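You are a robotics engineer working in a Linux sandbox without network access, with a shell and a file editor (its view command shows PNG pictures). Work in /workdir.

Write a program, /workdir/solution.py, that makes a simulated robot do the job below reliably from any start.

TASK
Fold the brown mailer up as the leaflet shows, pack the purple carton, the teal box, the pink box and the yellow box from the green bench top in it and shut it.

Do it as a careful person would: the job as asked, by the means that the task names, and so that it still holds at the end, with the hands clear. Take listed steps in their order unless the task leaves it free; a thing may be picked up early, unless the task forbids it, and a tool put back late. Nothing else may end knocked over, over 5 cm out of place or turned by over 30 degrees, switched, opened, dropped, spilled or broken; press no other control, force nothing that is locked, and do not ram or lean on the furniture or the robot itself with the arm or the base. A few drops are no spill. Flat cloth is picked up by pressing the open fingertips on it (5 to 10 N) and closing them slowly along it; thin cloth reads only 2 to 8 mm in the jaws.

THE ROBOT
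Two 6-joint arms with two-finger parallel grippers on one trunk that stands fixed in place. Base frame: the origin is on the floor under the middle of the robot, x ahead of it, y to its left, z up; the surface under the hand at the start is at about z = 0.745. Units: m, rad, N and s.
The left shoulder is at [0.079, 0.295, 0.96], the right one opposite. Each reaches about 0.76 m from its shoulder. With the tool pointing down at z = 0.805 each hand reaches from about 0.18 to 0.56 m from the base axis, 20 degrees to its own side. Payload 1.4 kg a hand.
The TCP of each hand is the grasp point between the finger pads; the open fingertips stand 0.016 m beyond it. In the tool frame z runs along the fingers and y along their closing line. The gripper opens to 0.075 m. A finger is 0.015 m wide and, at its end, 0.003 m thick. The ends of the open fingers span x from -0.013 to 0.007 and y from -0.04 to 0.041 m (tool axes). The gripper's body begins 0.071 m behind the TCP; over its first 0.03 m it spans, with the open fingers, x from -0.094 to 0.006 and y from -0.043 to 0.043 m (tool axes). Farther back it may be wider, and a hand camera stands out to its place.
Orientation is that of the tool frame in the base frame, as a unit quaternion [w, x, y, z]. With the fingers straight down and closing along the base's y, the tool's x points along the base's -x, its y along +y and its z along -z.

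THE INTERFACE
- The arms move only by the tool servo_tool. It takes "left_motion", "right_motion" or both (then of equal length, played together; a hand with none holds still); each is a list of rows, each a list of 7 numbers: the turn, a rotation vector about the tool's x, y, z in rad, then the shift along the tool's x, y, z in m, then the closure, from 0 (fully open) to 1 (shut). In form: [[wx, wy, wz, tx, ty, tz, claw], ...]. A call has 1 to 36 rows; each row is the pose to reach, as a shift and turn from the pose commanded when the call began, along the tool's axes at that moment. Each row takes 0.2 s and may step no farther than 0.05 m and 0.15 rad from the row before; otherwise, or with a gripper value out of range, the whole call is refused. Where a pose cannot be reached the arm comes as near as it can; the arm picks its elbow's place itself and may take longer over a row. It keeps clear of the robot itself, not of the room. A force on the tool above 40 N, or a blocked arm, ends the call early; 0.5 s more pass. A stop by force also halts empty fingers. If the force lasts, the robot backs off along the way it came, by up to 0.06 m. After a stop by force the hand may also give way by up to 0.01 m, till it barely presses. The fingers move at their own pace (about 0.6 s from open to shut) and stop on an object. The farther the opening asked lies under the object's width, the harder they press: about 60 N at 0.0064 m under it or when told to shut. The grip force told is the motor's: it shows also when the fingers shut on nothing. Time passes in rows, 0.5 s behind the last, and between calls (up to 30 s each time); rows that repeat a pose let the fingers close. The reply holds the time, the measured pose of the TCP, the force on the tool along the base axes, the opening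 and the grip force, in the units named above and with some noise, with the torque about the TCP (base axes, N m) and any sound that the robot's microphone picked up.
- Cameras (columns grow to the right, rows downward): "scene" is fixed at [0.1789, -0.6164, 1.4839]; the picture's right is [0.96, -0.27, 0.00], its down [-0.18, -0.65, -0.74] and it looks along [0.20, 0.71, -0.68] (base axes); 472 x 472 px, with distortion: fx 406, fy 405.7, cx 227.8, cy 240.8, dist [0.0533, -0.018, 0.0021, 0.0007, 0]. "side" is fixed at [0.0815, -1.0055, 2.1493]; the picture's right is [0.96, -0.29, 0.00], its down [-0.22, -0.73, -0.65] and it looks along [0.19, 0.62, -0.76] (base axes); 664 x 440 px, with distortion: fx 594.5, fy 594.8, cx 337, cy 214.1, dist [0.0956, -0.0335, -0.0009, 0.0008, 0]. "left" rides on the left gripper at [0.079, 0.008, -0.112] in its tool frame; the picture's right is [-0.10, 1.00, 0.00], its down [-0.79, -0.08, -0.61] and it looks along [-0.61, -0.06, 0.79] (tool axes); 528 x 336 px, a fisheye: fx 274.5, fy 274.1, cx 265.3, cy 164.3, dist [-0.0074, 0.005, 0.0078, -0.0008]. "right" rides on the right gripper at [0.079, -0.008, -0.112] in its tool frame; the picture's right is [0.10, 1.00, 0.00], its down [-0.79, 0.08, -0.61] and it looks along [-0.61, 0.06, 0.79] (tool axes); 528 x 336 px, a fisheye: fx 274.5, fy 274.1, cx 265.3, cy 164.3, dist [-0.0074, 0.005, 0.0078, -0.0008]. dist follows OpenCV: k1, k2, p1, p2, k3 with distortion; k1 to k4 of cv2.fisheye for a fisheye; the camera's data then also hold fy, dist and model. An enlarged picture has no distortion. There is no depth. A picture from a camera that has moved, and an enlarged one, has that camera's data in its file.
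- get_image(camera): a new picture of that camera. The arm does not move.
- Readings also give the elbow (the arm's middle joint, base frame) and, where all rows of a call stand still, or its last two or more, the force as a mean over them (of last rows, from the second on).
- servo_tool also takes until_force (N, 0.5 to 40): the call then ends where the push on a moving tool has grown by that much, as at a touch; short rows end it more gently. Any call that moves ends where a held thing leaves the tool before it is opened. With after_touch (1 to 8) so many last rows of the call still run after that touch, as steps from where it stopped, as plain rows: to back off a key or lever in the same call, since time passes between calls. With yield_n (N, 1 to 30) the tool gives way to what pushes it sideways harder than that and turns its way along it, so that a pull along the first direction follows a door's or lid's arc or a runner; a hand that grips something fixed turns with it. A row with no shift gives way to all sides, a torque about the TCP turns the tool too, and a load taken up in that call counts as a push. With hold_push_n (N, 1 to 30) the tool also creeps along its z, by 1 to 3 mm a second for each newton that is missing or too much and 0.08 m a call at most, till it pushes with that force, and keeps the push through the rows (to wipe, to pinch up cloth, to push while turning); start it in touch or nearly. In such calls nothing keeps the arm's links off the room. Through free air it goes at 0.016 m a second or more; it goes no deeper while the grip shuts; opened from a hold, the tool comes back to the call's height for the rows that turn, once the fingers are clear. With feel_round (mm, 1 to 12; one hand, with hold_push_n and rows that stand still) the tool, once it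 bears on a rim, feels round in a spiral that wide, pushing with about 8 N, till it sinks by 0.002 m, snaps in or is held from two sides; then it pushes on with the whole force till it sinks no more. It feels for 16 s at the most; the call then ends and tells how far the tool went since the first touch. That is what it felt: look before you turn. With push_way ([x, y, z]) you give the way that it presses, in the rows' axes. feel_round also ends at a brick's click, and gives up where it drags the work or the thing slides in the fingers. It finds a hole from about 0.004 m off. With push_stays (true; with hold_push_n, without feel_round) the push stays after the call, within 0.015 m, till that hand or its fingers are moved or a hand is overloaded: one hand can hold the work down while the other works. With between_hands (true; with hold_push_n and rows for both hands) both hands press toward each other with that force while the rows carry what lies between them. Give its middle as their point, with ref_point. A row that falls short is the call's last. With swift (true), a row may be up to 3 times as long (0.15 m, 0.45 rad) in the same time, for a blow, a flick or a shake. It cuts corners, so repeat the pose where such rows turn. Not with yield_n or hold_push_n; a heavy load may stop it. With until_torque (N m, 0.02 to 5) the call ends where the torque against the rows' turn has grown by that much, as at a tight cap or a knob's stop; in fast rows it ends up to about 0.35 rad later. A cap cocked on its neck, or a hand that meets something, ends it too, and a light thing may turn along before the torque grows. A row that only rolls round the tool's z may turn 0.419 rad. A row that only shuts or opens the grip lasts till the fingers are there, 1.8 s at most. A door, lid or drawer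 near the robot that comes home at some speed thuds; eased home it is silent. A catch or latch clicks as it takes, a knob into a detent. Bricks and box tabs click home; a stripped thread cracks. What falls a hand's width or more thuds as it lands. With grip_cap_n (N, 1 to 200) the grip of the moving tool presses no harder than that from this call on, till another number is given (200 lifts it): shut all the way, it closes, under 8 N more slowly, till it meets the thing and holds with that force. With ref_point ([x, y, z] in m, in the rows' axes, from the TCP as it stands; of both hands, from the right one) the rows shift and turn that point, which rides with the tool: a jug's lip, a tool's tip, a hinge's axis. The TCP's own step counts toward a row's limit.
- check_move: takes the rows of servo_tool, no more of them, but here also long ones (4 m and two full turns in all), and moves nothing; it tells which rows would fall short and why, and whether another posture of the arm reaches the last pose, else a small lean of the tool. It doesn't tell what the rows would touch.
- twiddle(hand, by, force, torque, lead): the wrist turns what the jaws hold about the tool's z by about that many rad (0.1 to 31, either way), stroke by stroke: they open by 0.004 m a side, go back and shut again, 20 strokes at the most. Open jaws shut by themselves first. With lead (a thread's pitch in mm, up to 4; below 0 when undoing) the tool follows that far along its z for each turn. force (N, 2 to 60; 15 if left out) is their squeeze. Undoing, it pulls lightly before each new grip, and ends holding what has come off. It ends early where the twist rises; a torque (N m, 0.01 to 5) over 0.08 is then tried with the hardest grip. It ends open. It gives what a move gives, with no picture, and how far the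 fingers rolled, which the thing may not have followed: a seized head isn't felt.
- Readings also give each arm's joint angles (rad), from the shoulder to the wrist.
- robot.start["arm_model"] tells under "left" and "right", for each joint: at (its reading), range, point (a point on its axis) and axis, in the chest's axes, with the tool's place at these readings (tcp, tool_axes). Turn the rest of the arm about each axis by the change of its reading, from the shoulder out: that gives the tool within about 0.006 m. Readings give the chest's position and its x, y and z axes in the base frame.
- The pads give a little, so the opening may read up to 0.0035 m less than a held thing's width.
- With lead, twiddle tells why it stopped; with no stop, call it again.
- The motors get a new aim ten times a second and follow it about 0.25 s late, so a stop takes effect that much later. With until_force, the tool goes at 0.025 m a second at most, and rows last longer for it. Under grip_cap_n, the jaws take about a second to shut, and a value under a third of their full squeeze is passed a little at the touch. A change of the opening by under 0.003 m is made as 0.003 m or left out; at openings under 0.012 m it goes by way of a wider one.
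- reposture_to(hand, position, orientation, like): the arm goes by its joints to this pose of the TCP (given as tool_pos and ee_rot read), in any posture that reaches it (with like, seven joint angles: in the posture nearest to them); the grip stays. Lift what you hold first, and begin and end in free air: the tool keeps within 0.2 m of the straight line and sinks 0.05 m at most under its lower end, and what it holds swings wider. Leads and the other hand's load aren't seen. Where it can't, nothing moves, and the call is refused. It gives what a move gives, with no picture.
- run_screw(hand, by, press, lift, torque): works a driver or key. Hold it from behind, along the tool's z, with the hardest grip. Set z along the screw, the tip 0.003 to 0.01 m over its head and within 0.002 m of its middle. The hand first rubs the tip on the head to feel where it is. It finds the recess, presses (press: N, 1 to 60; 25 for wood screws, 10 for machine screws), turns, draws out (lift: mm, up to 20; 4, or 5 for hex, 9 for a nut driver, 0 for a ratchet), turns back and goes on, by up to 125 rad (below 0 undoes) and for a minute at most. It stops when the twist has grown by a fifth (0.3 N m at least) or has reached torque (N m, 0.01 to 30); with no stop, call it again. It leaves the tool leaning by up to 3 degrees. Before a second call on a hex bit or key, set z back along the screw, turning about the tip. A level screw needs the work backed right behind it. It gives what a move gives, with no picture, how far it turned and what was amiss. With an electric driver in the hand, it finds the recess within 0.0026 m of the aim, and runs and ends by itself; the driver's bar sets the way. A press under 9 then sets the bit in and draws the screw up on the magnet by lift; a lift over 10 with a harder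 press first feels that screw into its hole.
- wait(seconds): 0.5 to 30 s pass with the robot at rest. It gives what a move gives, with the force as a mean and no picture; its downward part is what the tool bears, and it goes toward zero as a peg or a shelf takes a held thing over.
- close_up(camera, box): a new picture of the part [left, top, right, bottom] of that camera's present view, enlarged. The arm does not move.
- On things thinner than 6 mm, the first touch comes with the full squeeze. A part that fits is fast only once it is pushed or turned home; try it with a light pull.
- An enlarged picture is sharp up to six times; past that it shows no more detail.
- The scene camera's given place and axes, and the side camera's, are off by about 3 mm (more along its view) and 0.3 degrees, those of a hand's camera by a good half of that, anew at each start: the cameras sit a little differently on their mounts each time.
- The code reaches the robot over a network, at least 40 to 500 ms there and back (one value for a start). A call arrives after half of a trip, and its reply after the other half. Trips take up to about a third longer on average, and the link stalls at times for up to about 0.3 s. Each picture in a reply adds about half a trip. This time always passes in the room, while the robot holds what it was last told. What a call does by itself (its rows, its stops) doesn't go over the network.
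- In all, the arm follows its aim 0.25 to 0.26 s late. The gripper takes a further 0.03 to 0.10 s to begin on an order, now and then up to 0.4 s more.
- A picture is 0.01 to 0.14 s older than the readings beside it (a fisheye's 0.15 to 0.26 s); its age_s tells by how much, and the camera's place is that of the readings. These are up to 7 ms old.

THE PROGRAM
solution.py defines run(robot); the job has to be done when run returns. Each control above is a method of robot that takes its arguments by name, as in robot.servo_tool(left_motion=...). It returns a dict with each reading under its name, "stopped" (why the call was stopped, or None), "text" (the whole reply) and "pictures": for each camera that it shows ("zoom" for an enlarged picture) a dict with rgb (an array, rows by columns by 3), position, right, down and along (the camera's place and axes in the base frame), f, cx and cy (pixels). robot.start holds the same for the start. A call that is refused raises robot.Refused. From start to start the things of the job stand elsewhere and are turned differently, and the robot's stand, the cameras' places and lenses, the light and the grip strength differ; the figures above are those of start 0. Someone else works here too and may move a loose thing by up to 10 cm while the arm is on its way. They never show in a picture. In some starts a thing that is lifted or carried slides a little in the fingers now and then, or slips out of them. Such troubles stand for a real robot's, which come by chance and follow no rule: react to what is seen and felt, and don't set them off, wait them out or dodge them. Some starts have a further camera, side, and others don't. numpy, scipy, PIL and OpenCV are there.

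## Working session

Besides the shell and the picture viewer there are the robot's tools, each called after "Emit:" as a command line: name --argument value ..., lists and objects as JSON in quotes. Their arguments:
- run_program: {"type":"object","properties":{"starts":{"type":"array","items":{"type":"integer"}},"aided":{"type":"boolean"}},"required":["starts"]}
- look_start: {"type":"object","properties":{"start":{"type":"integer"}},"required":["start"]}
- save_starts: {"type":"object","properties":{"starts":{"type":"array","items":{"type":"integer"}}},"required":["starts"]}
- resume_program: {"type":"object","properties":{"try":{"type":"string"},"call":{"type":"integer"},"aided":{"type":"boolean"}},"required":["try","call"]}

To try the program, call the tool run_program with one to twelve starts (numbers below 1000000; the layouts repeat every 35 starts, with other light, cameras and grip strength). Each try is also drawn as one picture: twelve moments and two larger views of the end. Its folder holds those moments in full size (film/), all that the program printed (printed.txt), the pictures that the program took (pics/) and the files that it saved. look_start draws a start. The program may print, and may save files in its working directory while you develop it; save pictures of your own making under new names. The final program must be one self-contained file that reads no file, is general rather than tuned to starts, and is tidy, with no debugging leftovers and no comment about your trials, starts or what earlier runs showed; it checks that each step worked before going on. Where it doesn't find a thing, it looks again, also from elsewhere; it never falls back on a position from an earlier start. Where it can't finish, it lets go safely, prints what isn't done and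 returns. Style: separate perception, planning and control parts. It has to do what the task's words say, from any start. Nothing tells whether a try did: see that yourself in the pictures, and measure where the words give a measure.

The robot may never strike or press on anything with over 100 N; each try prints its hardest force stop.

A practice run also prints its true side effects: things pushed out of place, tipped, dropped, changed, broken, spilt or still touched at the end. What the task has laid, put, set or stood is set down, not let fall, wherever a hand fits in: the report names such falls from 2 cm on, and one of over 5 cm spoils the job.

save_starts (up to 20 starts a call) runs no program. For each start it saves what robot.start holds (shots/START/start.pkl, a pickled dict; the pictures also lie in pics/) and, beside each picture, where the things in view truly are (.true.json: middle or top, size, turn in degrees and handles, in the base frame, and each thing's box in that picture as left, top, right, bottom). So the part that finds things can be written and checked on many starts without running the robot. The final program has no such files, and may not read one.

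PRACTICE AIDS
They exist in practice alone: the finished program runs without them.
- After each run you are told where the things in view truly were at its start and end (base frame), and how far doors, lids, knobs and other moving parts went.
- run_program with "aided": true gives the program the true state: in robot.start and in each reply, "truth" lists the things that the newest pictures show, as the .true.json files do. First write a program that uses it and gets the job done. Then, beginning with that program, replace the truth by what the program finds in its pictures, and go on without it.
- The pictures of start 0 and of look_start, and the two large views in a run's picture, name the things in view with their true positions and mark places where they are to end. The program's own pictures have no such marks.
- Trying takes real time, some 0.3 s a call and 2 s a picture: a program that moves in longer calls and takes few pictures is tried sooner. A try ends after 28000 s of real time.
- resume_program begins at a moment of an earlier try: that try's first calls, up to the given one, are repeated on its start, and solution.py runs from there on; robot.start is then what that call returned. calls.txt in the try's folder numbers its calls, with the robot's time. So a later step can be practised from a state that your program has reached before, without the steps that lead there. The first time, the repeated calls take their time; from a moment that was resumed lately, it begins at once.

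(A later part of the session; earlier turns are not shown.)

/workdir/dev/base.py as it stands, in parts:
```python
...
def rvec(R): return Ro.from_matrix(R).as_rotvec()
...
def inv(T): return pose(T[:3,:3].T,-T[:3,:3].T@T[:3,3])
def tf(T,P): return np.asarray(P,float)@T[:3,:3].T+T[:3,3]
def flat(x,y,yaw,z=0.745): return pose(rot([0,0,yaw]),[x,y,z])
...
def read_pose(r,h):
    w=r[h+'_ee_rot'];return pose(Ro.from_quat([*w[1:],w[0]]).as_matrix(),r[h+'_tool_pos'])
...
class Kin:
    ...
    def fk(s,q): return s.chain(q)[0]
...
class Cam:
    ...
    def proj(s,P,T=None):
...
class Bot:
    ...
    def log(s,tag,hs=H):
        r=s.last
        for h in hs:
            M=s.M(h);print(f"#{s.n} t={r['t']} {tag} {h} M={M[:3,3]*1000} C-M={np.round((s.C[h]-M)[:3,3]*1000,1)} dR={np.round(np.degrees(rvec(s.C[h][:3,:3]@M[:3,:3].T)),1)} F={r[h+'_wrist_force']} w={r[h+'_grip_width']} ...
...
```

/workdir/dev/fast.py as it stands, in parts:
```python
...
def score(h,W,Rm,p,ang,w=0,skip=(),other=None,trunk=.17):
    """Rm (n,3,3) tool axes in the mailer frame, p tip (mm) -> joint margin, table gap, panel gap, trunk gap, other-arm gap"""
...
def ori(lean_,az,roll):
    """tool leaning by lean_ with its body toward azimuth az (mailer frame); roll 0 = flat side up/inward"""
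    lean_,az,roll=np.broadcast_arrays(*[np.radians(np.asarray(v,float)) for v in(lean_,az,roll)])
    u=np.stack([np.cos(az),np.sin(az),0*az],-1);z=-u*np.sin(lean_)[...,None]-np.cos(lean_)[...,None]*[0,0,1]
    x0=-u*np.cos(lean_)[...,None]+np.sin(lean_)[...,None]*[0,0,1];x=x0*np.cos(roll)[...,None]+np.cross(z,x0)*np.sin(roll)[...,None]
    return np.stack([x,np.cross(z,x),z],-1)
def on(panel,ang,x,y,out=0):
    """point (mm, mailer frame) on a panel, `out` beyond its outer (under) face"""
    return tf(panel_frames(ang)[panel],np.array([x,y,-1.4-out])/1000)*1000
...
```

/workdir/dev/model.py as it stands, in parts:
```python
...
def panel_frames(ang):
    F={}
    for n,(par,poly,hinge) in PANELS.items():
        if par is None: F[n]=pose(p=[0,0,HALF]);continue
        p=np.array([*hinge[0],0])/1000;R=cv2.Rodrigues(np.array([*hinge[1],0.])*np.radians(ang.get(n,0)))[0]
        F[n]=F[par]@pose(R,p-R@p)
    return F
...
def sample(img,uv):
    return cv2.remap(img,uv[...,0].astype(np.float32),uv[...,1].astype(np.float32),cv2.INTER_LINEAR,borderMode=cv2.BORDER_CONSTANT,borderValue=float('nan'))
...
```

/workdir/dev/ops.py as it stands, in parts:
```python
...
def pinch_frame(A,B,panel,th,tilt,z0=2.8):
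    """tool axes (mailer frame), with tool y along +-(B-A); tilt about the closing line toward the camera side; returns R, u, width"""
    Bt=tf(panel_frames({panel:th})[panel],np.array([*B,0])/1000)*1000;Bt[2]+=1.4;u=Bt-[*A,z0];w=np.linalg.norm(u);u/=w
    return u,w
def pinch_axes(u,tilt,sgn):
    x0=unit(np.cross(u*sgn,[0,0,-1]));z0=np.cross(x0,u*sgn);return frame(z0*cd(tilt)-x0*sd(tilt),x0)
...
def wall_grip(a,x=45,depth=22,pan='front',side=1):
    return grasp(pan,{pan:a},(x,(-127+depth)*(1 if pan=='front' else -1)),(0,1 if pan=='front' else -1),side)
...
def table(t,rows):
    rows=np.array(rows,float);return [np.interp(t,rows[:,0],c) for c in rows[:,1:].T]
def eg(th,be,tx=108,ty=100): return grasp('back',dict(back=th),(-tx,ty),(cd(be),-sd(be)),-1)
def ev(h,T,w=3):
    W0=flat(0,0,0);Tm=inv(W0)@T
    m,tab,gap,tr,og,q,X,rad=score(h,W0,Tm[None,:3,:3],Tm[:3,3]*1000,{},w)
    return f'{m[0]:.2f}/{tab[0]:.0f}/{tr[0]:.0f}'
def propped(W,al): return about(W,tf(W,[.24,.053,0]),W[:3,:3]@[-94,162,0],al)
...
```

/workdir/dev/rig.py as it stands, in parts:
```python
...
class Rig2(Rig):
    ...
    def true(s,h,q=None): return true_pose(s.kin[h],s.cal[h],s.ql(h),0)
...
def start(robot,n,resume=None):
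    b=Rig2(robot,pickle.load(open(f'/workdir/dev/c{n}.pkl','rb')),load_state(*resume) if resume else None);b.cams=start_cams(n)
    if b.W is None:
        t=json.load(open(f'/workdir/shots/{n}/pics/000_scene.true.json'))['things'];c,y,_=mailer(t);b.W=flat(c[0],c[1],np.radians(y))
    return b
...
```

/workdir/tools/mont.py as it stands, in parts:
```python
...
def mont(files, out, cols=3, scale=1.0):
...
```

```bash
cd /workdir; ls v | head -50; ls runs/055_start1 runs/055_start1/pics; cat runs/055_start1/solution.py; cat shots/24/pics/000_scene.true.json | head -c 2500
```

```text
a.png
b.png
rect.png
runs/055_start1:
calls.txt
film
film.png
pics
printed.txt
solution.py

runs/055_start1/pics:
000_left.json
000_left.png
000_right.json
000_right.png
000_scene.json
000_scene.png
000_side.json
000_side.png
import time
def run(robot):
    t=time.time()
    for i in range(8):
        robot.servo_tool(left_motion=[[0,0,0,0,0,.0005*j*(-1)**i,0] for j in range(1,31)])
    print(t,time.time())
{"time_s": 0.0, "things": [{"name": "brown mailer", "centre": [0.458, -0.006, 0.746], "size": [0.196, 0.118, 0.003], "yaw": -87.0, "tilt": 0, "foot_top_z": [0.745, 0.748], "box": [169, 246, 243, 332]}, {"name": "purple carton", "centre": [0.341, -0.218, 0.759], "size": [0.028, 0.082, 0.028], "yaw": -82.0, "tilt": 0, "foot_top_z": [0.745, 0.773], "box": [139, 372, 188, 408]}, {"name": "brown mailer inside", "top": [0.462, -0.006, 0.748], "size": [0.152, 0.091], "yaw": -87.0}, {"name": "teal box", "centre": [0.63, -0.205, 0.753], "size": [0.04, 0.056, 0.016], "yaw": -29.0, "tilt": 0, "foot_top_z": [0.745, 0.761], "box": [297, 333, 322, 367]}, {"name": "pink box", "centre": [0.526, 0.39, 0.753], "size": [0.042, 0.062, 0.017], "yaw": -1.0, "tilt": 0, "foot_top_z": [0.745, 0.762], "box": [191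, 154, 210, 175]}, {"name": "yellow box", "centre": [0.625, 0.235, 0.753], "size": [0.038, 0.052, 0.016], "yaw": 108.0, "tilt": 0, "foot_top_z": [0.745, 0.761], "box": [236, 187, 260, 207]}, {"name": "brown mailer right front ear", "centre": [0.373, -0.132, 0.746], "handles": [[0.378, -0.153, 0.746]], "moves": "turns", "axis": [-1.0, -0.05, 0.0], "pivot": [0.37, -0.106, 0.746], "now": -0.0, "shut_open": [90.0, 0.0], "box": [156, 331, 192, 362]}, {"name": "brown mailer front wall", "centre": [0.366, -0.011, 0.746], "moves": "turns", "axis": [-0.05, 1.0, 0.0], "pivot": [0.399, -0.009, 0.746], "now": 0.0, "shut_open": [90.0, 0.0], "box": [143, 259, 188, 339]}, {"name": "brown mailer right outer wall", "centre": [0.465, -0.139, 0.746], "moves": "turns", "axis": [-1.0, -0.05, 0.0], "pivot": [0.463, -0.104, 0.746], "now": -0.0, "shut_open": [90.0, 0.0], "box": [189, 317, 254, 363]}, {"name": "brown mailer right wall top", "centre": [0.467, -0.176, 0.746], "moves": "turns", "axis": [-1.0, -0.05, 0.0], "pivot": [0.467, -0.172, 0.746], "now": 0.0, "shut_open": [90.0, 0.0], "box": [198, 346, 253, 365]}, {"name": "brown mailer left front ear", "centre": [0.36, 0.11, 0.746], "handles": [[0.363, 0.131, 0.746]], "moves": "turns", "axis": [1.0, 0.05, 0.0], "pivot": [0.359, 0.083, 0.746], "now": -0.0, "shut_open": [90.0, 0.0], "box": [140, 242, 168, 264]}, {"name": "brown mailer right inner wall", "centre": [0.469, -0.213, 0.746], "handles": [[0.471, -0.238, 0.746]], "moves": "turns", "axis": [-1.0, -0.05, 0.0], "pivot": [0.467, -0.179, 0.746], "now": 0.0, "shut_open": [90.0, 0.0], "box": [198, 350, 263, 399]}, {"name": "brown mailer left outer wall", "centre": [0.451, 0.126, 0.746], "move
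```

View /workdir/runs/067_start24/film.png

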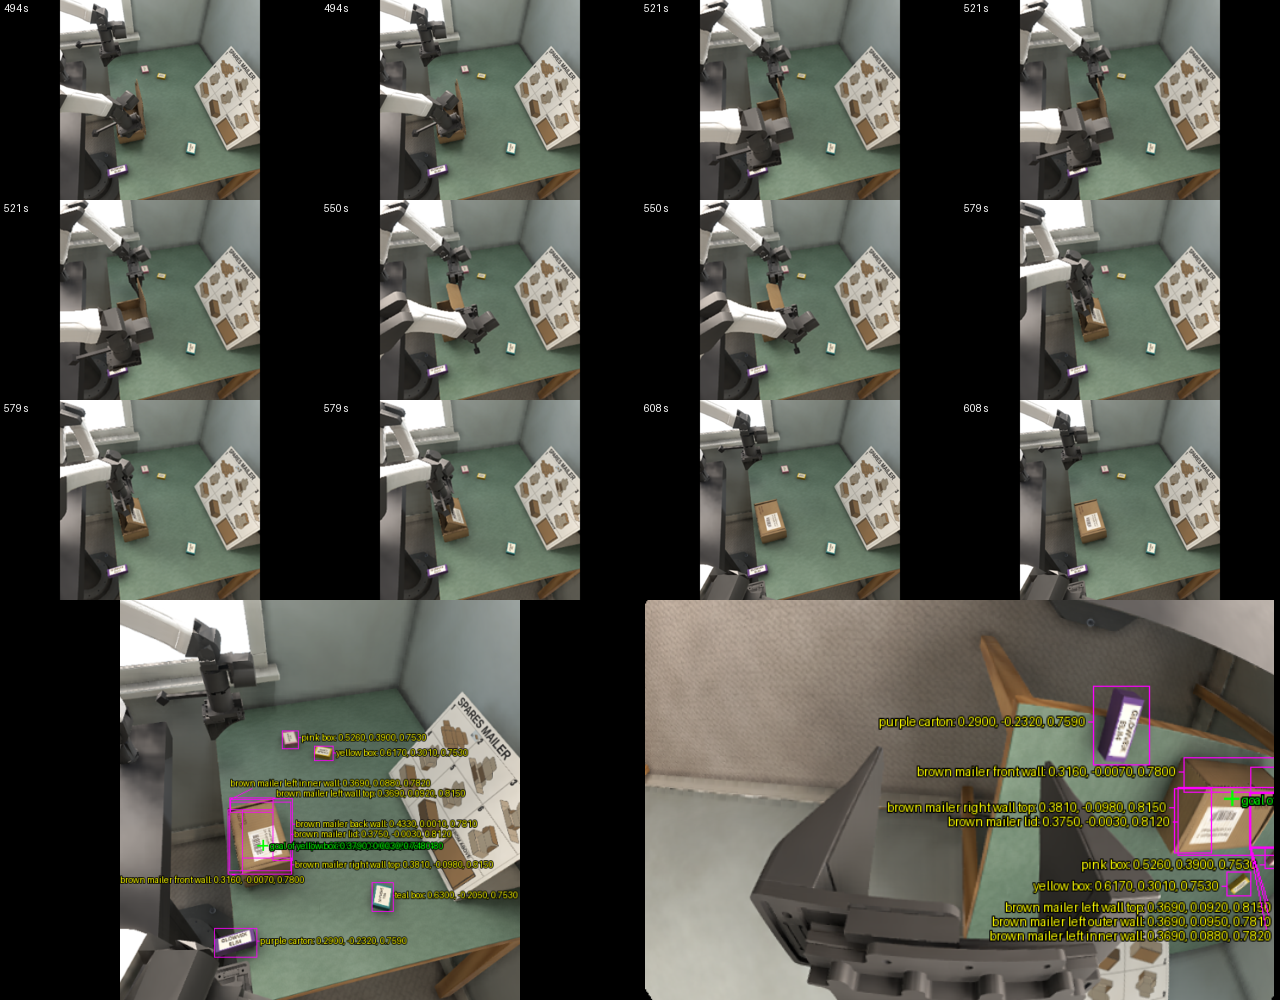

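```bash
cd /workdir; cat > /tmp/r1.py <<'E'
import sys; sys.path.insert(0,'/workdir/dev')
from ops import *
import glob
print({round(json.load(open(f))['things'][0].get('foot_top_z',[0])[0],3) for f in glob.glob('shots/*/pics/000_scene.true.json')})
def s(h,W,p,R,w=0,ang={},o=None):
    m,tab,gap,tr,og,q,X,rad=score(h,W,R[None],p,ang,w,other=o);return f"{m[0]:.2f}/{tab[0]:.0f}/{tr[0]:.0f}"+(f"/o{og[0]:.0f}" if o else ''),(X[0],rad)
for xc,yc in((.33,.04),(.33,.08),(.36,.04),(.40,.04)):
  W=flat(xc,yc,np.radians(-48));print('==',xc,yc)
  for h,x,sg,tilt in(('right',55,1,10),('right',55,-1,10),('left',55,-1,10),('left',-55,-1,10),('left',55,1,10)):
    out=[]
    for th in(0,33):
      u,w=pinch_frame((x,-59),(x,-127),'front',th,0);R=pinch_axes(u,tilt,sg);out.append(s(h,W,np.array([x,-59,2.8])+u*w/2,R,w)[0])
    print(' pop',h,x,sg,out)
  a,o=s('left',W,(-25,32,1),ori(20,150,90));print(' hold',a)
  print(' push',[s('right',W,on('front',dict(front=t),48,-127+12*cd(max(0,56-t)),3),ori(25,-85,90),o=o)[0] for t in(12,60,110,143)])
  g=wall_grip(78,side=-1);print(' grip',ev('right',W@g),ev('right',propped(W,24)@g))
  print(' L',[ev('left',propped(W,24)@eg(0,be,x,y),60) for be,x,y in((20,185,95),(29,118,108))])
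  out=[]
  for t in(15,30,45,60,80,100,120,138):
    y,x,a=table(t,[(0,-48,xc,24),(30,-60,xc,12),(60,-75,.41,0),(100,-88,.42,0),(140,-88,.42,0)]);Wt=propped(flat(x,yc,np.radians(y)),a);out.append(ev('left',Wt@eg(t,29,118,108)))
    F=panel_frames(dict(back=t,front=80));P=np.vstack([tf(Wt@F[n],GRID[n]/1000) for n in F]);out[-1]+=f' x{P[:,0].min():.2f}-{P[:,0].max():.2f}'
  print(' path',out)
E
python3 /tmp/r1.py; cat runs/047_start24/log.txt | cut -c1-260; cat tools/tops.py
```

```text
{0.745}
== 0.33 0.04
 pop right 55 1 ['0.57/23/36', '0.05/19/88']
 pop right 55 -1 ['0.47/23/34', '0.04/19/82']
 pop left 55 -1 ['0.92/23/34', '0.93/19/82']
 pop left -55 -1 ['0.95/23/-20', '0.94/19/9']
 pop left 55 1 ['-0.93/23/36', '-0.86/19/88']
 hold 0.94/21/50
 push ['0.42/28/-6/o72', '0.56/66/0/o54', '0.59/74/25/o32', '0.57/57/45/o18']
 grip 0.70/67/24 0.40/154/150
 L ['0.26/87/46', '0.19/53/67']
 path ['0.28/73/74 x0.17-0.63', '0.35/68/90 x0.17-0.62', '0.39/49/155 x0.23-0.62', '0.40/9/217 x0.30-0.60', '0.46/13/228 x0.33-0.53', '0.48/13/213 x0.35-0.49', '0.50/9/141 x0.35-0.49', '0.50/3/70 x0.29-0.49']
== 0.33 0.08
 pop right 55 1 ['0.65/23/36', '-0.09/19/88']
 pop right 55 -1 ['0.39/23/34', '-0.12/19/82']
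 pop left 55 -1 ['1.01/23/34', '0.94/19/82']
 pop left -55 -1 ['0.79/23/-20', '0.84/19/9']
 pop left 55 1 ['-0.98/23/36', '-0.77/19/88']
 hold 0.88/21/50
 push ['0.56/28/-6/o72', '0.69/66/0/o54', '0.65/74/25/o32', '0.63/57/45/o18']
 grip 0.76/67/24 0.39/154/150
 L ['0.34/87/46', '0.25/53/67']
 path ['0.32/73/74 x0.17-0.63', '0.38/68/90 x0.17-0.62', '0.39/49/155 x0.23-0.62', '0.43/9/208 x0.30-0.60', '0.47/13/230 x0.33-0.53', '0.36/13/218 x0.35-0.49', '0.35/9/156 x0.35-0.49', '0.36/3/81 x0.29-0.49']
== 0.36 0.04
 pop right 55 1 ['0.51/23/66', '-0.07/19/118']
 pop right 55 -1 ['0.53/23/64', '-0.06/19/112']
 pop left 55 -1 ['0.86/23/64', '0.82/19/112']
 pop left -55 -1 ['1.02/23/-10', '0.94/19/39']
 pop left 55 1 ['-0.98/23/66', '-0.81/19/118']
 hold 1.08/21/80
 push ['0.49/28/0/o72', '0.54/66/21/o54', '0.52/74/55/o32', '0.51/57/75/o18']
 grip 0.63/67/52 0.33/154/172
 L ['0.24/87/59', '0.18/53/95']
 path ['0.27/73/104 x0.20-0.66', '0.34/68/120 x0.20-0.65', '0.39/49/170 x0.25-0.64', '0.40/9/217 x0.30-0.60', '0.46/13/228 x0.33-0.53', '0.48/13/213 x0.35-0.49', '0.50/9/141 x0.35-0.49', '0.50/3/70 x0.29-0.49']
== 0.4 0.04
 pop right 55 1 ['0.44/23/106', '-0.40/19/98']
 pop right 55 -1 ['0.59/23/104', '-1.00/19/100']
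 pop left 55 -1 ['0.73/23/104', '0.60/19/152']
 pop left -55 -1 ['1.10/23/30', '0.94/19/79']
 pop left 55 1 ['-1.05/23/106', '-0.75/19/158']
 hold 1.11/21/120
 push ['0.45/28/40/o72', '0.45/66/61/o54', '0.44/74/95/o32', '0.44/57/115/o18']
 grip 0.55/67/92 0.22/154/204
 L ['0.23/87/88', '0.18/53/134']
 path ['0.26/73/144 x0.24-0.70', '0.34/68/160 x0.24-0.69', '0.39/49/190 x0.27-0.66', '0.40/9/217 x0.30-0.60', '0.46/13/228 x0.33-0.53', '0.48/13/213 x0.35-0.49', '0.50/9/141 x0.35-0.49', '0.50/3/70 x0.29-0.49']
#41 prop r(83 -48 139) e(5 1 3) r(0 -1 0) F(-0.8 0.3 -1.5) R(-2 -8 -2) w2.4 | [0.423, 0.028, 0.845] -50.0 25 back=1.3 front=73.9 Lfront_ear=-0.8 Rfront_ear=-0.8
#42 at l(-96 117 116) e(1 -4 0) r(-0 0 -0) F(-2.1 0.4 0.3) R(-0 -6 2) w60.1 | [0.42, 0.028, 0.845] -50.0 26 back=1.3 front=74.3 lid=1.5 Rfront_ear=-0.8
#44 grip l(-95 118 117) e(1 -3 1) r(-1 0 -0) F(-2.4 0.2 0.1) R(-1 -4 1) w2.6 | [0.421, 0.027, 0.847] -50.0 25 back=1.3 front=76.0 Rfront_ear=-0.8
#45 free r(164 -283 202) e(0 -2 2) r(0 -0 1) F(-0.1 0.3 -0.9) R(2 4 2) w0.0 | [0.419, 0.028, 0.842] -50.0 25 back=-0.6 front=76.0 Lback_ear=-0.9 Lfront_ear=-0.8
#47 t30 l(-82 131 83) e(2 3 -2) r(1 -1 -0) F(-0.4 -0.6 -0.8) R(-0 -0 1) w2.6 | [0.409, 0.039, 0.774] -63.0 25 back=0.9 front=76.0 Lback_ear=7.5 Lfront_ear=-0.8 Llid_wing=5.2
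#48 t60 l(-63 127 48) e(-2 -8 4) r(-4 1 1) F(1.5 1.3 -3.9) R(2 7 0) w5.7 | [0.397, 0.026, 0.754] -71.0 7 back=34.8 front=76.0 Lback_ear=-9.9 Lfront_ear=-0.8 Llid_wing=7.5 lid=5.0
#49 t100 l(-50 117 51) e(-6 -12 2) r(-3 2 0) F(2.5 2.1 -3.4) R(2 6 1) w6.4 | [0.407, 0.022, 0.75] -77.0 2 back=79.1 front=76.0 Lback_ear=-17.3 Lfront_ear=-0.8 Llid_wing=3.9 Louter=2.2 lid=6.5
#50 t138 l(-56 97 55) e(7 -11 21) r(2 -5 -5) F(4.6 3.1 -8.4) R(-3 1 11) w10.1 | [0.408, 0.022, 0.75] -84.0 2 back=112.0 front=76.0 Lback_ear=-9.9 Lfront_ear=-0.7 Llid_wing=1.2 Louter=2.2 lid=1.5
#52 wait l(-121 41 54) e(12 -4 20) r(5 -3 -4) F(0.7 3.9 -7.8) R(-2 -3 12) w9.9 | [0.41, 0.022, 0.75] -84.0 2 back=113.8 front=76.0 Lback_ear=-7.7 Lfront_ear=-0.7 Llid_wing=1.2 Louter=2.2 lid=1.5
#53 back l(-125 87 55) e(5 2 5) r(1 -1 -0) F(-1.1 -0.2 -1.6) R(2 -7 2) w4.4 | [0.416, 0.029, 0.746] -87.0 0 back=75.8 front=76.0 Lback_ear=-2.5 Lfront_ear=-0.7 Llid_wing=-8.6 lid=-2.8
#54 off l(-255 -77 171) e(3 4 1) r(1 -1 -1) F(-0.5 -0.5 -0.3) R(-1 -0 -4) w0.0 | [0.415, 0.029, 0.746] -86.0 0 front=76.0 Lback_ear=-3.3 Lfront_ear=-0.7 Llid_wing=-1.3 Rfront_ear=-0.7 Rinner=1.0 Rwall_top=0.9
import sys; sys.path.insert(0,'/workdir/dev')
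from model import *
import glob
def top(n,res=.0045):
    cams=start_cams(n);X,Y=np.meshgrid(np.arange(1.0,-.05,-res),np.arange(.7,-.7,-res),indexing='ij');P=np.c_[X.ravel(),Y.ravel(),np.full(X.size,.745)]
    ims=[]
    for c,cam in cams.items():
        u=cam.proj(P).reshape(*X.shape,2).astype(np.float32);im=cv2.remap(cam.rgb,u[...,0],u[...,1],cv2.INTER_LINEAR).astype(np.float32)
        dep=tf(inv(cam.T),P)[:,2].reshape(X.shape);im[dep<.03]=0
        sat=(im.max(2)-im.min(2))/(im.max(2)+30)+(im.max(2)>0)*.01;ims.append((sat*(1 if c in('scene','side') else .8),im))
    k=np.argmax([s for s,_ in ims],0);out=np.choose(k[...,None],[i for _,i in ims]).astype(np.uint8)[:,:,::-1].copy()
    px=lambda x,y:(int((.7-y)/res),int((1.0-x)/res))
    cv2.circle(out,px(0,0),int(.18/res),(0,0,255),1);cv2.circle(out,px(0,0),int(.56/res),(0,0,255),1);cv2.putText(out,str(n),(3,16),0,.6,(0,255,255),2)
    return out
L=[top(n) for n in range(35)]
cv2.imwrite('v/a.png',np.vstack([np.hstack(L[i:i+5]) for i in range(0,35,5)]))
```

```bash
cd /workdir; python3 tools/tops.py; python3 - <<'E'
import json,glob,numpy as np
for n in range(35):
    T={}
    for f in glob.glob(f'/workdir/shots/{n}/pics/*.true.json'):
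        for t in json.load(open(f))['things']: T[t['name']]=t
    print(n,*[f"{k[:2]}({T[k]['centre'][0]:.2f},{T[k]['centre'][1]:.2f},{T[k]['yaw']:.0f})" if k in T else k[:2]+'?' for k in('brown mailer','purple carton','teal box','pink box','yellow box')])
E
```

```text
0 br(0.44,0.14,158) pu(0.55,-0.17,34) te(0.27,-0.23,92) pi(0.28,0.35,-42) ye(0.54,0.31,91)
1 br(0.34,0.06,-81) pu(0.51,-0.23,2) te(0.41,-0.24,-2) pi(0.50,0.33,79) ye(0.39,0.40,115)
2 br(0.45,0.01,-126) pu(0.37,-0.33,-63) te(0.54,-0.31,151) pi(0.56,0.28,75) ye(0.36,0.29,78)
3 br(0.39,0.02,-117) pu(0.57,-0.24,-8) te(0.41,-0.21,132) pi(0.44,0.44,-49) ye(0.60,0.16,-161)
4 br(0.33,0.03,-97) pu(0.28,-0.27,-94) te(0.53,-0.24,-103) pi(0.33,0.35,64) ye(0.24,0.30,96)
5 br(0.29,0.01,-113) pu(0.36,-0.33,-136) te(0.57,-0.23,80) pi(0.33,0.37,-30) ye(0.24,0.30,-71)
6 br(0.37,0.02,-101) pu(0.34,-0.30,17) te(0.47,-0.23,161) pi(0.26,0.32,22) ye(0.55,0.23,-75)
7 br(0.44,0.06,-104) pu(0.68,-0.21,-124) te(0.55,-0.23,-134) pi(0.37,0.38,81) ye(0.36,0.29,167)
8 br(0.38,0.11,-95) pu(0.39,-0.24,12) te(0.63,-0.17,-150) pi(0.36,0.40,170) ye(0.62,0.28,113)
9 br(0.44,-0.11,-103) pu(0.50,-0.40,-50) te(0.62,-0.37,-21) pi(0.43,0.31,16) ye(0.42,0.19,-173)
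10 br(0.38,-0.07,-76) pu(0.35,-0.35,96) te(0.55,-0.21,125) pi(0.68,0.33,-72) ye(0.43,0.31,38)
11 br(0.42,0.13,-107) pu(0.56,-0.12,-80) te(0.66,-0.12,33) pi(0.67,0.31,33) ye(0.39,0.43,161)
12 br(0.43,0.00,-92) pu(0.36,-0.32,-9) te(0.66,-0.29,16) pi(0.55,0.29,-17) ye(0.43,0.32,-109)
13 br(0.36,0.01,-88) pu(0.25,-0.21,-167) te(0.58,-0.26,118) pi(0.55,0.27,174) ye(0.28,0.40,-53)
14 br(0.42,-0.04,-95) pu(0.65,-0.24,-104) te(0.68,-0.34,113) pi(0.69,0.14,-81) ye(0.69,0.26,175)
15 br(0.44,-0.04,-71) pu(0.46,-0.34,129) te(0.63,-0.23,147) pi(0.57,0.26,179) ye(0.55,0.34,110)
16 br(0.32,0.12,-87) pu(0.36,-0.21,-17) te(0.44,-0.14,0) pi(0.46,0.40,3) ye(0.36,0.48,-116)
17 br(0.45,0.06,-72) pu(0.37,-0.15,-136) te(0.63,-0.11,-151) pi(0.64,0.34,9) ye(0.56,0.44,161)
18 br(0.36,-0.07,-100) pu(0.30,-0.35,63) te(0.42,-0.33,67) pi(0.66,0.11,-76) ye(0.35,0.30,87)
19 br(0.43,-0.05,-60) pu(0.73,-0.32,-156) te(0.65,-0.24,-98) pi(0.56,0.27,-33) ye(0.37,0.29,22)
20 br(0.47,0.11,-84) pu(0.41,-0.20,76) te(0.66,-0.10,-136) pi(0.58,0.35,-18) ye(0.47,0.42,24)
21 br(0.32,-0.11,-91) pu(0.20,-0.40,-131) te(0.47,-0.41,-118) pi(0.42,0.18,-13) ye(0.53,0.13,114)
22 br(0.44,-0.05,-65) pu(0.39,-0.33,-116) te(0.53,-0.38,170) pi(0.54,0.32,-122) ye(0.46,0.26,-90)
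23 br(0.32,0.06,-88) pu(0.29,-0.27,150) te(0.54,-0.15,-123) pi(0.26,0.42,70) ye(0.52,0.38,175)
24 br(0.46,-0.01,-87) pu(0.34,-0.22,-82) te(0.63,-0.20,-29) pi(0.53,0.39,-1) ye(0.62,0.23,108)
25 br(0.35,0.20,-163) pu(0.54,-0.17,-20) te(0.20,-0.15,143) pi(0.23,0.37,-16) ye(0.34,0.48,75)
26 br(0.32,0.03,-58) pu(0.32,-0.26,-90) te(0.22,-0.19,-47) pi(0.43,0.40,-53) ye(0.33,0.26,-95)
27 br(0.30,0.01,-70) pu(0.51,-0.17,92) te(0.22,-0.27,176) pi(0.47,0.28,-124) ye(0.21,0.33,-4)
28 br(0.41,0.02,-72) pu(0.34,-0.23,-121) te(0.59,-0.25,105) pi(0.39,0.35,-3) ye(0.61,0.39,-79)
29 br(0.45,0.08,-77) pu(0.48,-0.22,-42) te(0.63,-0.15,-179) pi(0.55,0.47,150) ye(0.54,0.30,-92)
30 br(0.38,0.12,-79) pu(0.59,-0.24,-82) te(0.57,-0.06,-118) pi(0.49,0.36,166) ye(0.34,0.45,-32)
31 br(0.40,0.12,-91) pu(0.29,-0.17,35) te(0.41,-0.18,-150) pi(0.58,0.31,-91) ye(0.45,0.42,-114)
32 br(0.30,0.05,-126) pu(0.24,-0.21,122) te(0.34,-0.23,-69) pi(0.30,0.37,162) ye(0.40,0.34,-144)
33 br(0.38,0.04,-110) pu(0.29,-0.23,66) te(0.41,-0.23,-3) pi(0.60,0.21,-177) ye(0.42,0.50,94)
34 br(0.32,0.09,-112) pu(0.33,-0.20,-91) te(0.48,-0.28,-162) pi(0.26,0.34,-135) ye(0.50,0.35,45)
```

View /workdir/v/a.png

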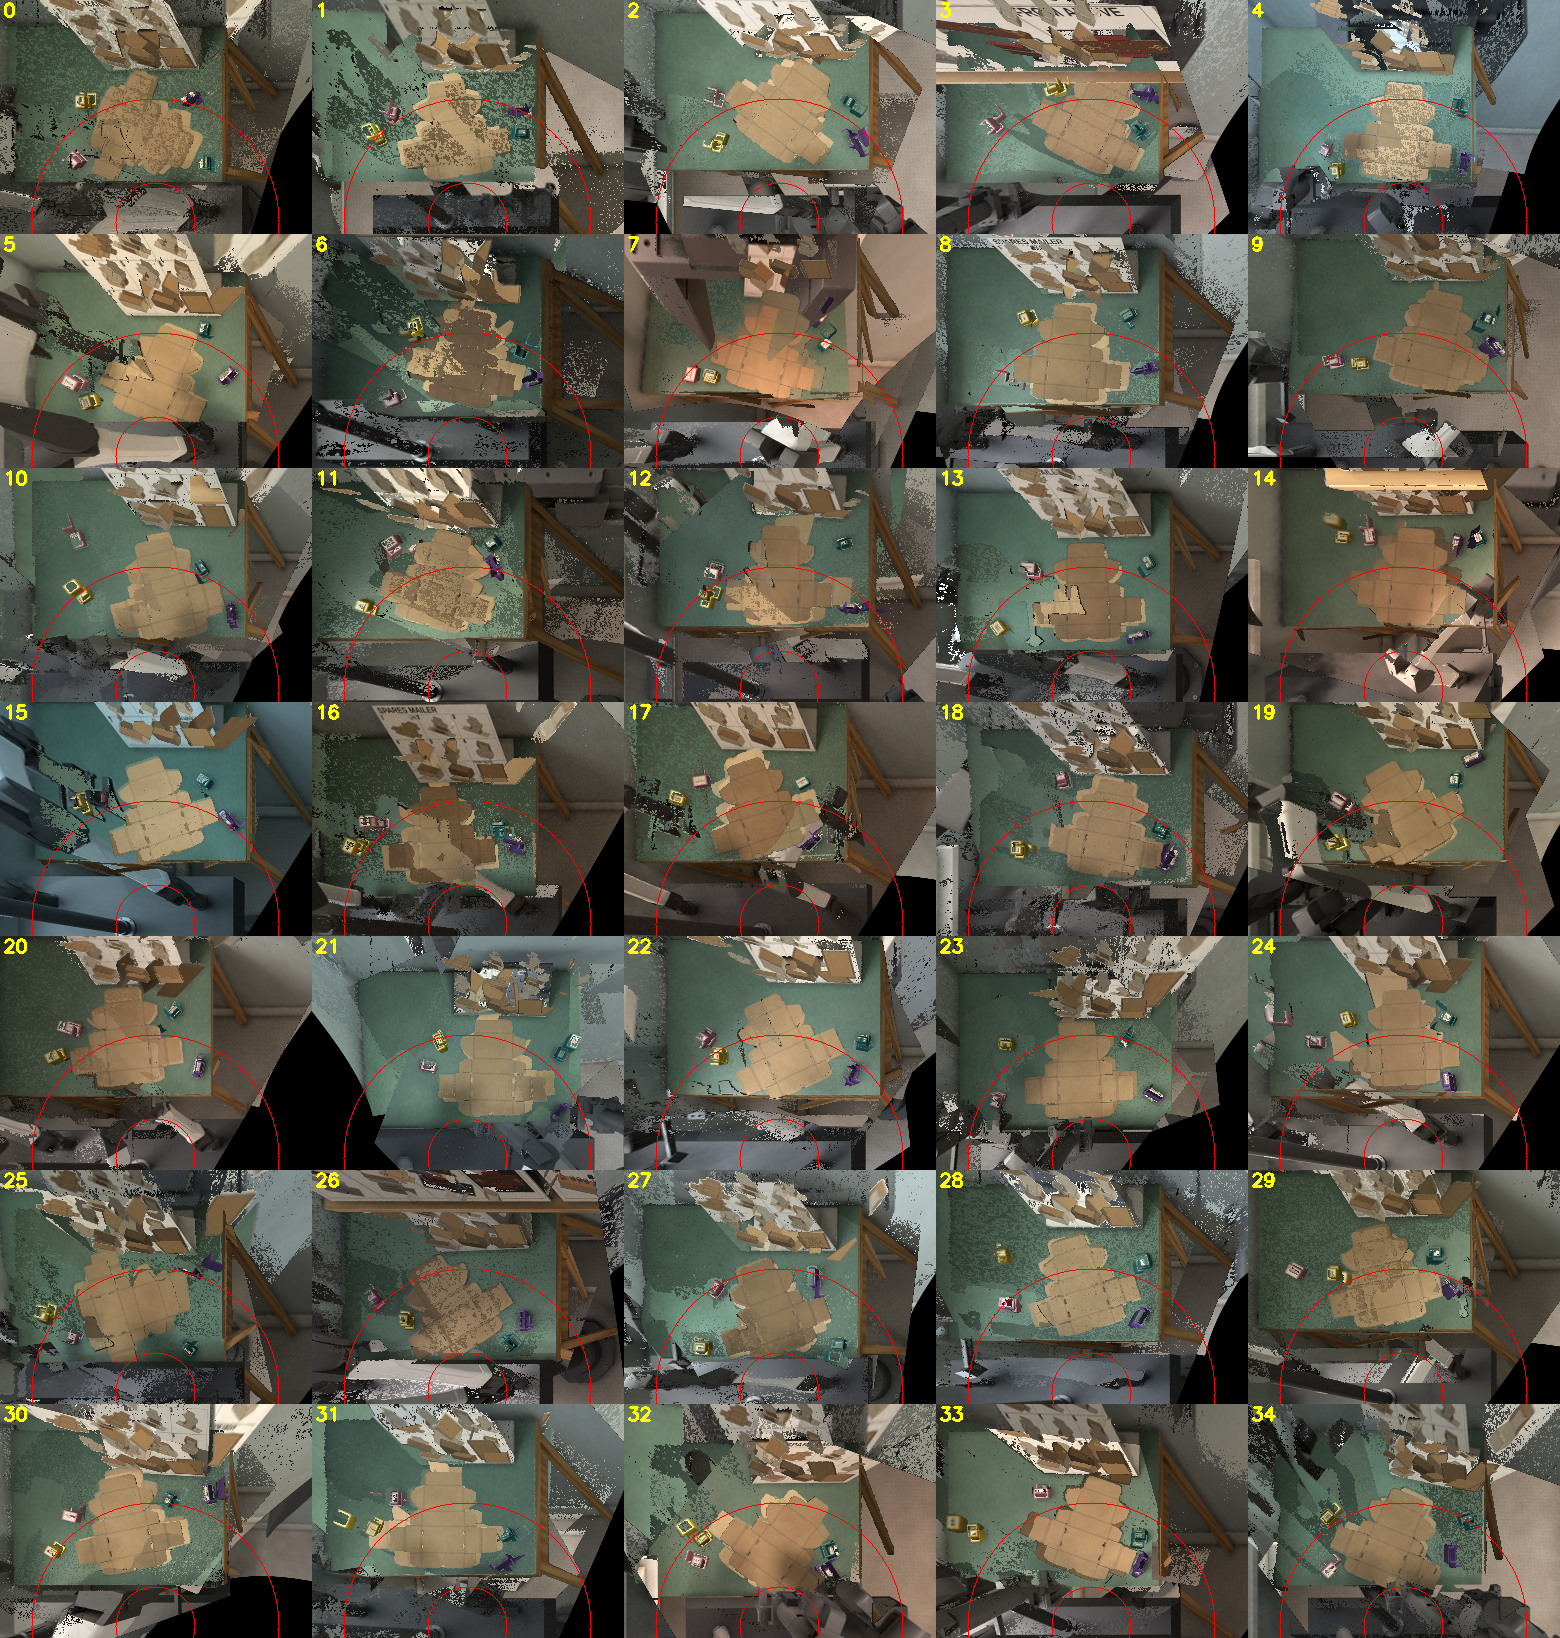

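```bash
cd /workdir; cat > /tmp/col.py <<'E'
import sys; sys.path.insert(0,'/workdir/dev')
from model import *
import glob
def lc(rgb):
    f=np.log(rgb.astype(np.float32)+8);return np.stack([f[...,0]-f[...,1],f[...,2]-f[...,1]],-1)
S={k:[] for k in('green','card','white','purple carton','teal box','pink box','yellow box')};crops=[]
dev=[]
for n in range(40):
    st=pickle.load(open(f'shots/{n}/start.pkl','rb'))
    for h in H:
        k=Kin(st['arm_model'][h],np.array(st['chest position']));q=np.array(st[h+'_joint angles'])[J];D=inv(k.fk(q))@read_pose(st,h)
        k0=Kin(pickle.load(open('shots/0/start.pkl','rb'))['arm_model'][h]);q2=q+[.3,.6,-.5,-1,.3,.8];D2=inv(k.fk(q2))@k0.fk(q2)
        dev.append([np.linalg.norm(D[:3,3])*1000,np.linalg.norm(D2[:3,3])*1000,np.degrees(np.linalg.norm(rvec(D2[:3,:3]))),*st['chest position']])
    for c,p in st['pictures'].items():
        cam=Cam(p);T={t['name']:t for t in json.load(open(f'shots/{n}/pics/000_{c}.true.json'))['things']}
        if 'brown mailer' not in T: continue
        m=T['brown mailer'];W=flat(*m['centre'][:2],np.radians(m['yaw']));L=lc(cv2.GaussianBlur(cam.rgb,(0,0),.7))
        g=np.array([(x,y,0) for x in np.arange(-.33,.33,.01) for y in np.arange(-.05,.25,.01)]);u=cam.proj(tf(W,g));v=sample(L,u[None])[0];ok=~np.isnan(v[:,0])
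        a=v[ok&(np.abs(g[:,0])<.07)];b=v[ok&(np.abs(g[:,0])>.2)&(g[:,1]>.1)]
        if len(a)<50 or len(b)<50: continue
        cd_=np.median(a[a[:,0]>=np.percentile(a[:,0],50)],0);gr=np.median(b[b[:,0]<=np.percentile(b[:,0],50)],0)
        S['green'].append(gr);S['card'].append(cd_-gr)
        if c in H and n<12:
            for k in list(S)[3:]:
                if k in T and (c=='left')==(k[0:2] in('pi','ye')):
                    x0,y0,x1,y1=T[k]['box'];cx,cy=(x0+x1)//2,(y0+y1)//2;im=cv2.copyMakeBorder(cam.rgb,40,40,40,40,0)[cy+8:cy+72,cx+8:cx+72];crops.append(cv2.resize(im,None,fx=2,fy=2)[:,:,::-1])
        for k in list(S)[3:]:
            if k in T and c in H:
                x0,y0,x1,y1=T[k]['box'];v=L[max(y0,0):y1,max(x0,0):x1].reshape(-1,2)-gr
                if len(v)>300:
                    d={'pu':[.3,1],'te':[-1,.2],'pi':[1,.3],'ye':[.2,-1]}[k[:2]];s=v@d;S[k].append(np.median(v[s>np.percentile(s,82)],0))
                    Y=cam.rgb[max(y0,0):y1,max(x0,0):x1].reshape(-1,3).astype(int).sum(1);S['white'].append(np.median(v[Y>np.percentile(Y,95)],0))
print(np.min(dev,0),np.max(dev,0))
for k,v in S.items(): print(k,len(v),*[np.round(np.percentile(v,p,axis=0),2) for p in(2,15,50,85,98)])
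sys.path.insert(0,'tools');from mont import mont;mont(crops,'v/a.png',11)
E
python3 /tmp/col.py; python3 -c "
import pickle;s=pickle.load(open('/workdir/shots/3/start.pkl','rb'));print(s.keys());print(s['arm_model']['left']);print({k:v for k,v in s['pictures']['left'].items() if k!='rgb'})"; ls runs/067_start24/pics | tail -3; cat runs/067_start24/pics/$(ls runs/067_start24/pics | tail -2 | head -1); tail -3 runs/067_start24/calls.txt | cut -c1-200
```

```text
dict_keys(['stopped', 'text', 't', 'left_tool_pos', 'left_ee_rot', 'left_wrist_force', 'left_wrist_torque', 'left_grip_width', 'left_grip_force', 'left_joint angles', 'left_elbow', 'right_tool_pos', 'right_ee_rot', 'right_wrist_force', 'right_wrist_torque', 'right_grip_width', 'right_grip_force', 'right_joint angles', 'right_elbow', 'chest position', 'chest axes', 'pictures', 'arm_model'])
{'at': [0.42429, 0.07051, 0.0, 1.63101, 1.4282, 1.57882, 0.41294], 'range': [[-2.58309, 3.01942], [-1.53589, 2.05949], [0.0, 0.0], [0.03491, 3.05433], [-1.53589, 1.53589], [0.03491, 3.10669], [-2.05949, 2.05949]], 'point': [[0.06, 0.3, -0.0409], [0.0782, 0.2917, 0.0], [0.0782, 0.2917, 0.0], [0.0952, 0.2841, 0.2633], [0.3237, 0.1809, 0.2909], [0.3605, 0.1643, 0.2174], [0.325, 0.1806, 0.1816]], 'axis': [[0.0, 0.0, -1.0], [0.4116, 0.9114, 0.0], [0.0, 0.0, 0.0], [0.4116, 0.9114, 0.0], [0.4116, 0.9114, 0.0], [0.9113, -0.4116, 0.0118], [-0.0141, -0.0025, 0.9999]], 'slides': [False, False, False, False, False, False, False], 'tcp': [0.2828, 0.1815, 0.05], 'tool_axes': [[-0.9998, 0.0113, -0.014], [0.0113, 0.9999, 0.0026], [0.0141, 0.0025, -0.9999]]}
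{'position': array([0.2026, 0.1898, 1.1219]), 'right': array([0.1069, 0.9942, 0.0054]), 'down': array([ 0.777 , -0.0869,  0.6235]), 'along': array([ 0.6204, -0.0625, -0.7818]), 'f': 274.5, 'cx': 265.3, 'cy': 164.3, 'fy': 274.1, 'dist': array([-0.0074,  0.005 ,  0.0078, -0.0008]), 'model': 'fisheye', 'age_s': 0.237}
211_zoom.png
213_zoom.json
213_zoom.png
{"position": [0.3908, -0.517, 1.5377], "right": [0.9734, -0.2293, 0.0], "down": [-0.1787, -0.7584, -0.6268], "along": [0.1437, 0.6101, -0.7792], "f": 1629.8, "cx": 467.0, "cy": 115.5, "age_s": 0.027}162 601.5 s servo_tool
163 602.0 s close_up
164 608.2 s waitTraceback (most recent call last):
  File "/tmp/col.py", line 26, in <module>
    x0,y0,x1,y1=T[k]['box'];cx,cy=(x0+x1)//2,(y0+y1)//2;im=cv2.copyMakeBorder(cam.rgb,40,40,40,40,0)[cy+8:cy+72,cx+8:cx+72];crops.append(cv2.resize(im,None,fx=2,fy=2)[:,:,::-1])
                ~~~~^^^^^^^
KeyError: 'box'
```

View /workdir/v/a.png

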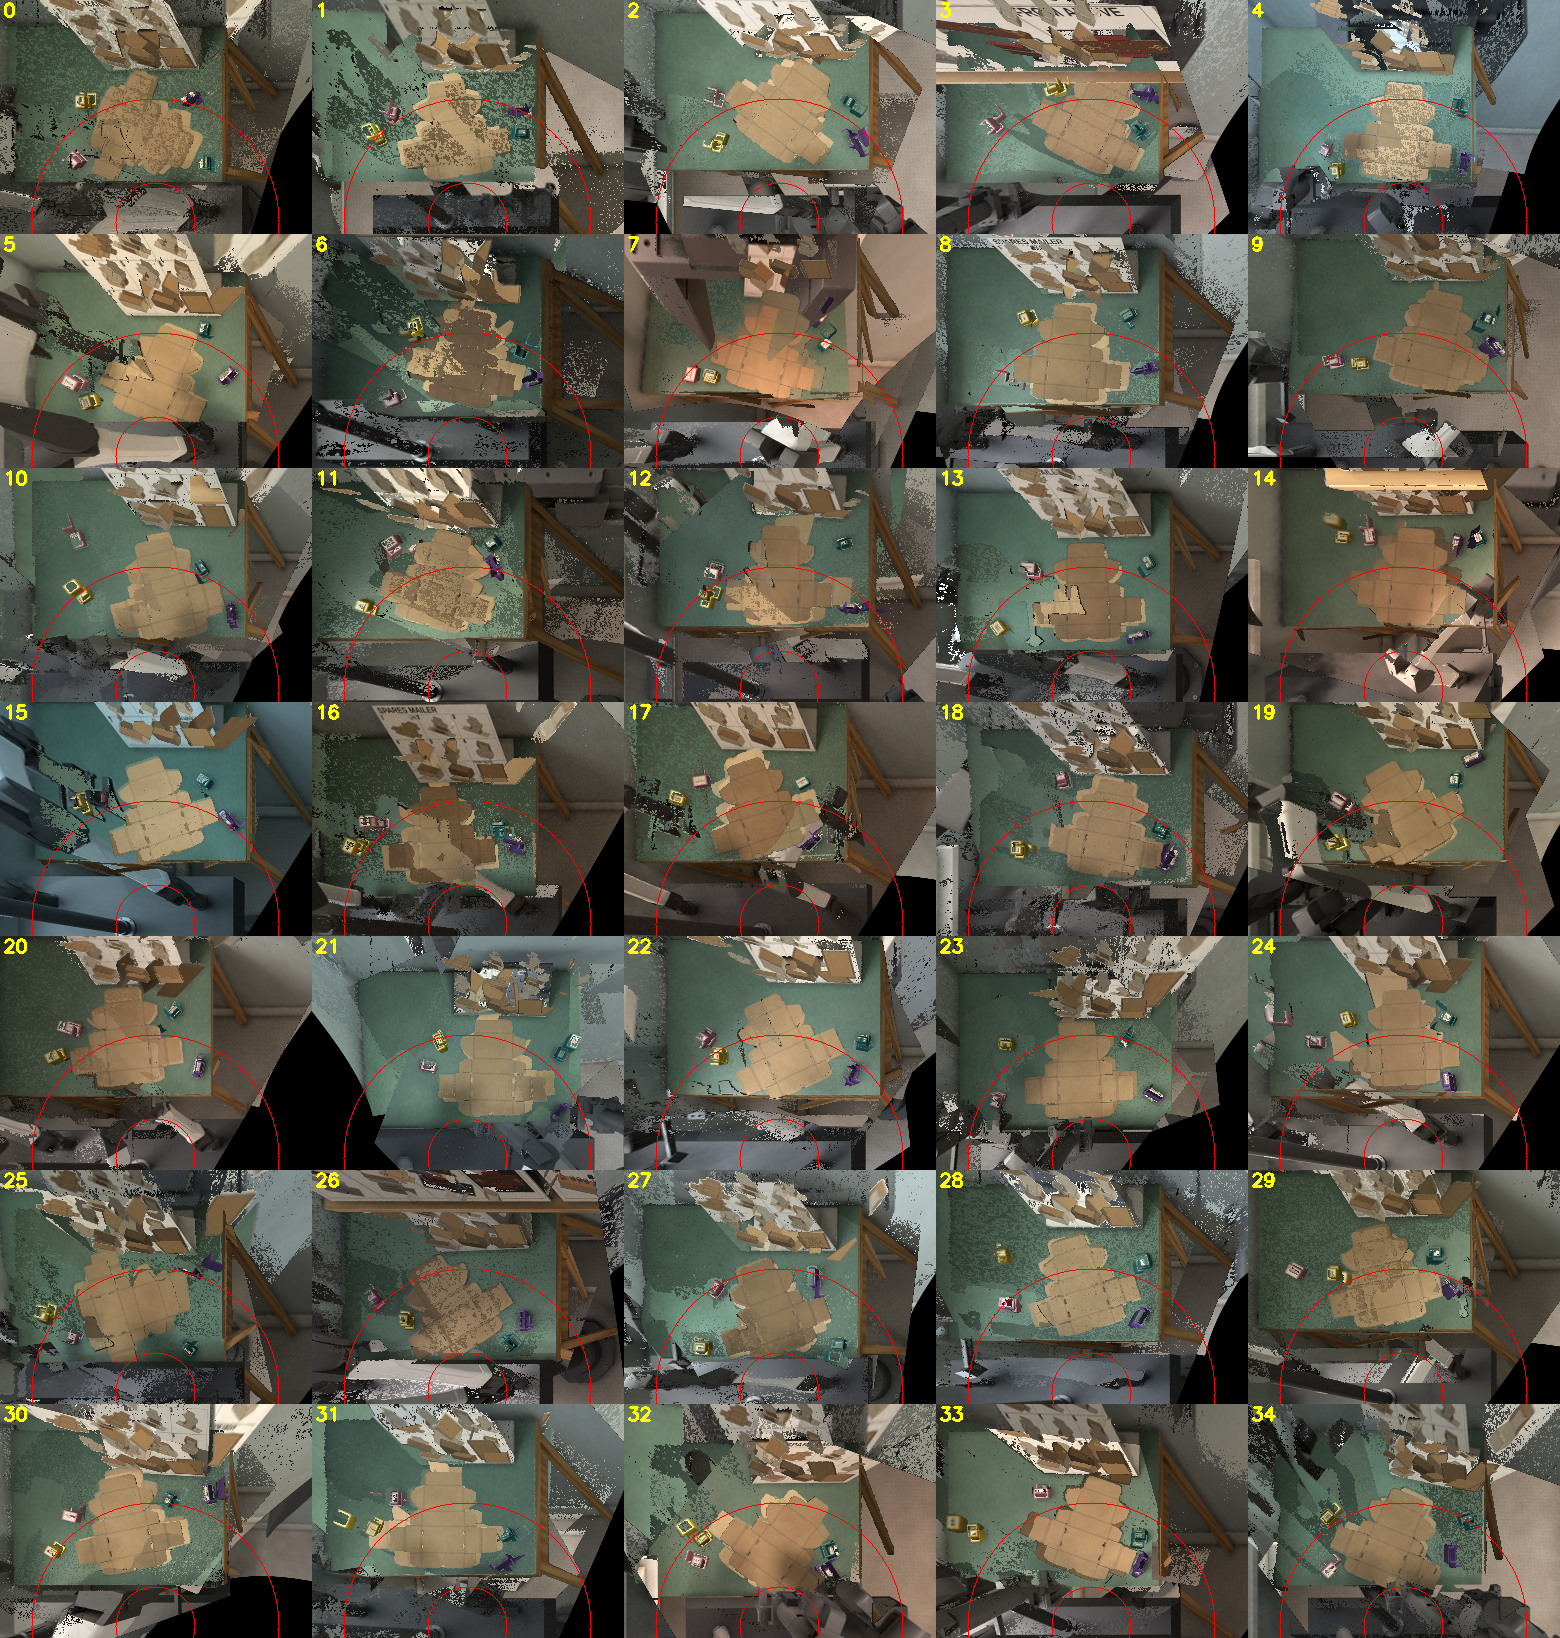

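```bash
cd /workdir; rm v/a.png; sed -i "s/if k in T and/if 'box' in T.get(k,{}) and/" /tmp/col.py; python3 /tmp/col.py
```

```text
numpy/_core/fromnumeric.py:3860: RuntimeWarning: Mean of empty slice.
  return _methods._mean(a, axis=axis, dtype=dtype,
numpy/_core/_methods.py:136: RuntimeWarning: invalid value encountered in divide
  ret = um.true_divide(
Traceback (most recent call last):
  File "/tmp/col.py", line 26, in <module>
    x0,y0,x1,y1=T[k]['box'];cx,cy=(x0+x1)//2,(y0+y1)//2;im=cv2.copyMakeBorder(cam.rgb,40,40,40,40,0)[cy+8:cy+72,cx+8:cx+72];crops.append(cv2.resize(im,None,fx=2,fy=2)[:,:,::-1])
                                                                                                                                         ~~~~~~~~~~^^^^^^^^^^^^^^^^^^^
cv2.error: OpenCV(4.12.0) /io/opencv/modules/imgproc/src/resize.cpp:4208: error: (-215:Assertion failed) !ssize.empty() in function 'resize'
```

View /workdir/v/a.png

```text
The path /workdir/v/a.png does not exist. Please provide a valid path.
```

```bash
cd /workdir; sed -i "s/cx,cy=(x0+x1)\/\/2,(y0+y1)\/\/2;/cx,cy=int(np.clip((x0+x1)\/\/2,0,527)),int(np.clip((y0+y1)\/\/2,0,335));/; s/if len(v)>300:/if len(v)>300 and min(x0,y0)>0 and x1<528 and y1<336:/; s/np.percentile(v,p,axis=0)/np.nanpercentile(v,p,axis=0)/" /tmp/col.py; python3 /tmp/col.py 2>&1 | tail -9
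```

```text
  ret = um.true_divide(
[ 0.1037  0.0418  0.     -0.0002 -0.0003  0.9597] [0.796  0.428  0.0191 0.0001 0.0003 0.9602]
green 160 [-0.25 -0.24] [-0.22 -0.2 ] [-0.18 -0.15] [-0.13 -0.11] [-0.01 -0.04]
card 160 [ 0.16 -0.22] [ 0.34 -0.15] [ 0.35 -0.13] [ 0.36 -0.12] [ 0.37 -0.1 ]
white 219 [ 0.02 -0.03] [0.16 0.03] [0.21 0.08] [0.24 0.12] [0.26 0.17]
purple carton 52 [0.26 0.42] [0.36 0.52] [0.44 0.63] [0.47 0.67] [0.5  0.71]
teal box 59 [-0.65  0.04] [-0.52  0.09] [-0.45  0.12] [-0.37  0.14] [-0.22  0.16]
pink box 53 [0.31 0.1 ] [0.45 0.18] [0.51 0.2 ] [0.54 0.23] [0.56 0.26]
yellow box 55 [ 0.24 -0.99] [ 0.3  -0.91] [ 0.33 -0.78] [ 0.34 -0.63] [ 0.35 -0.45]
```

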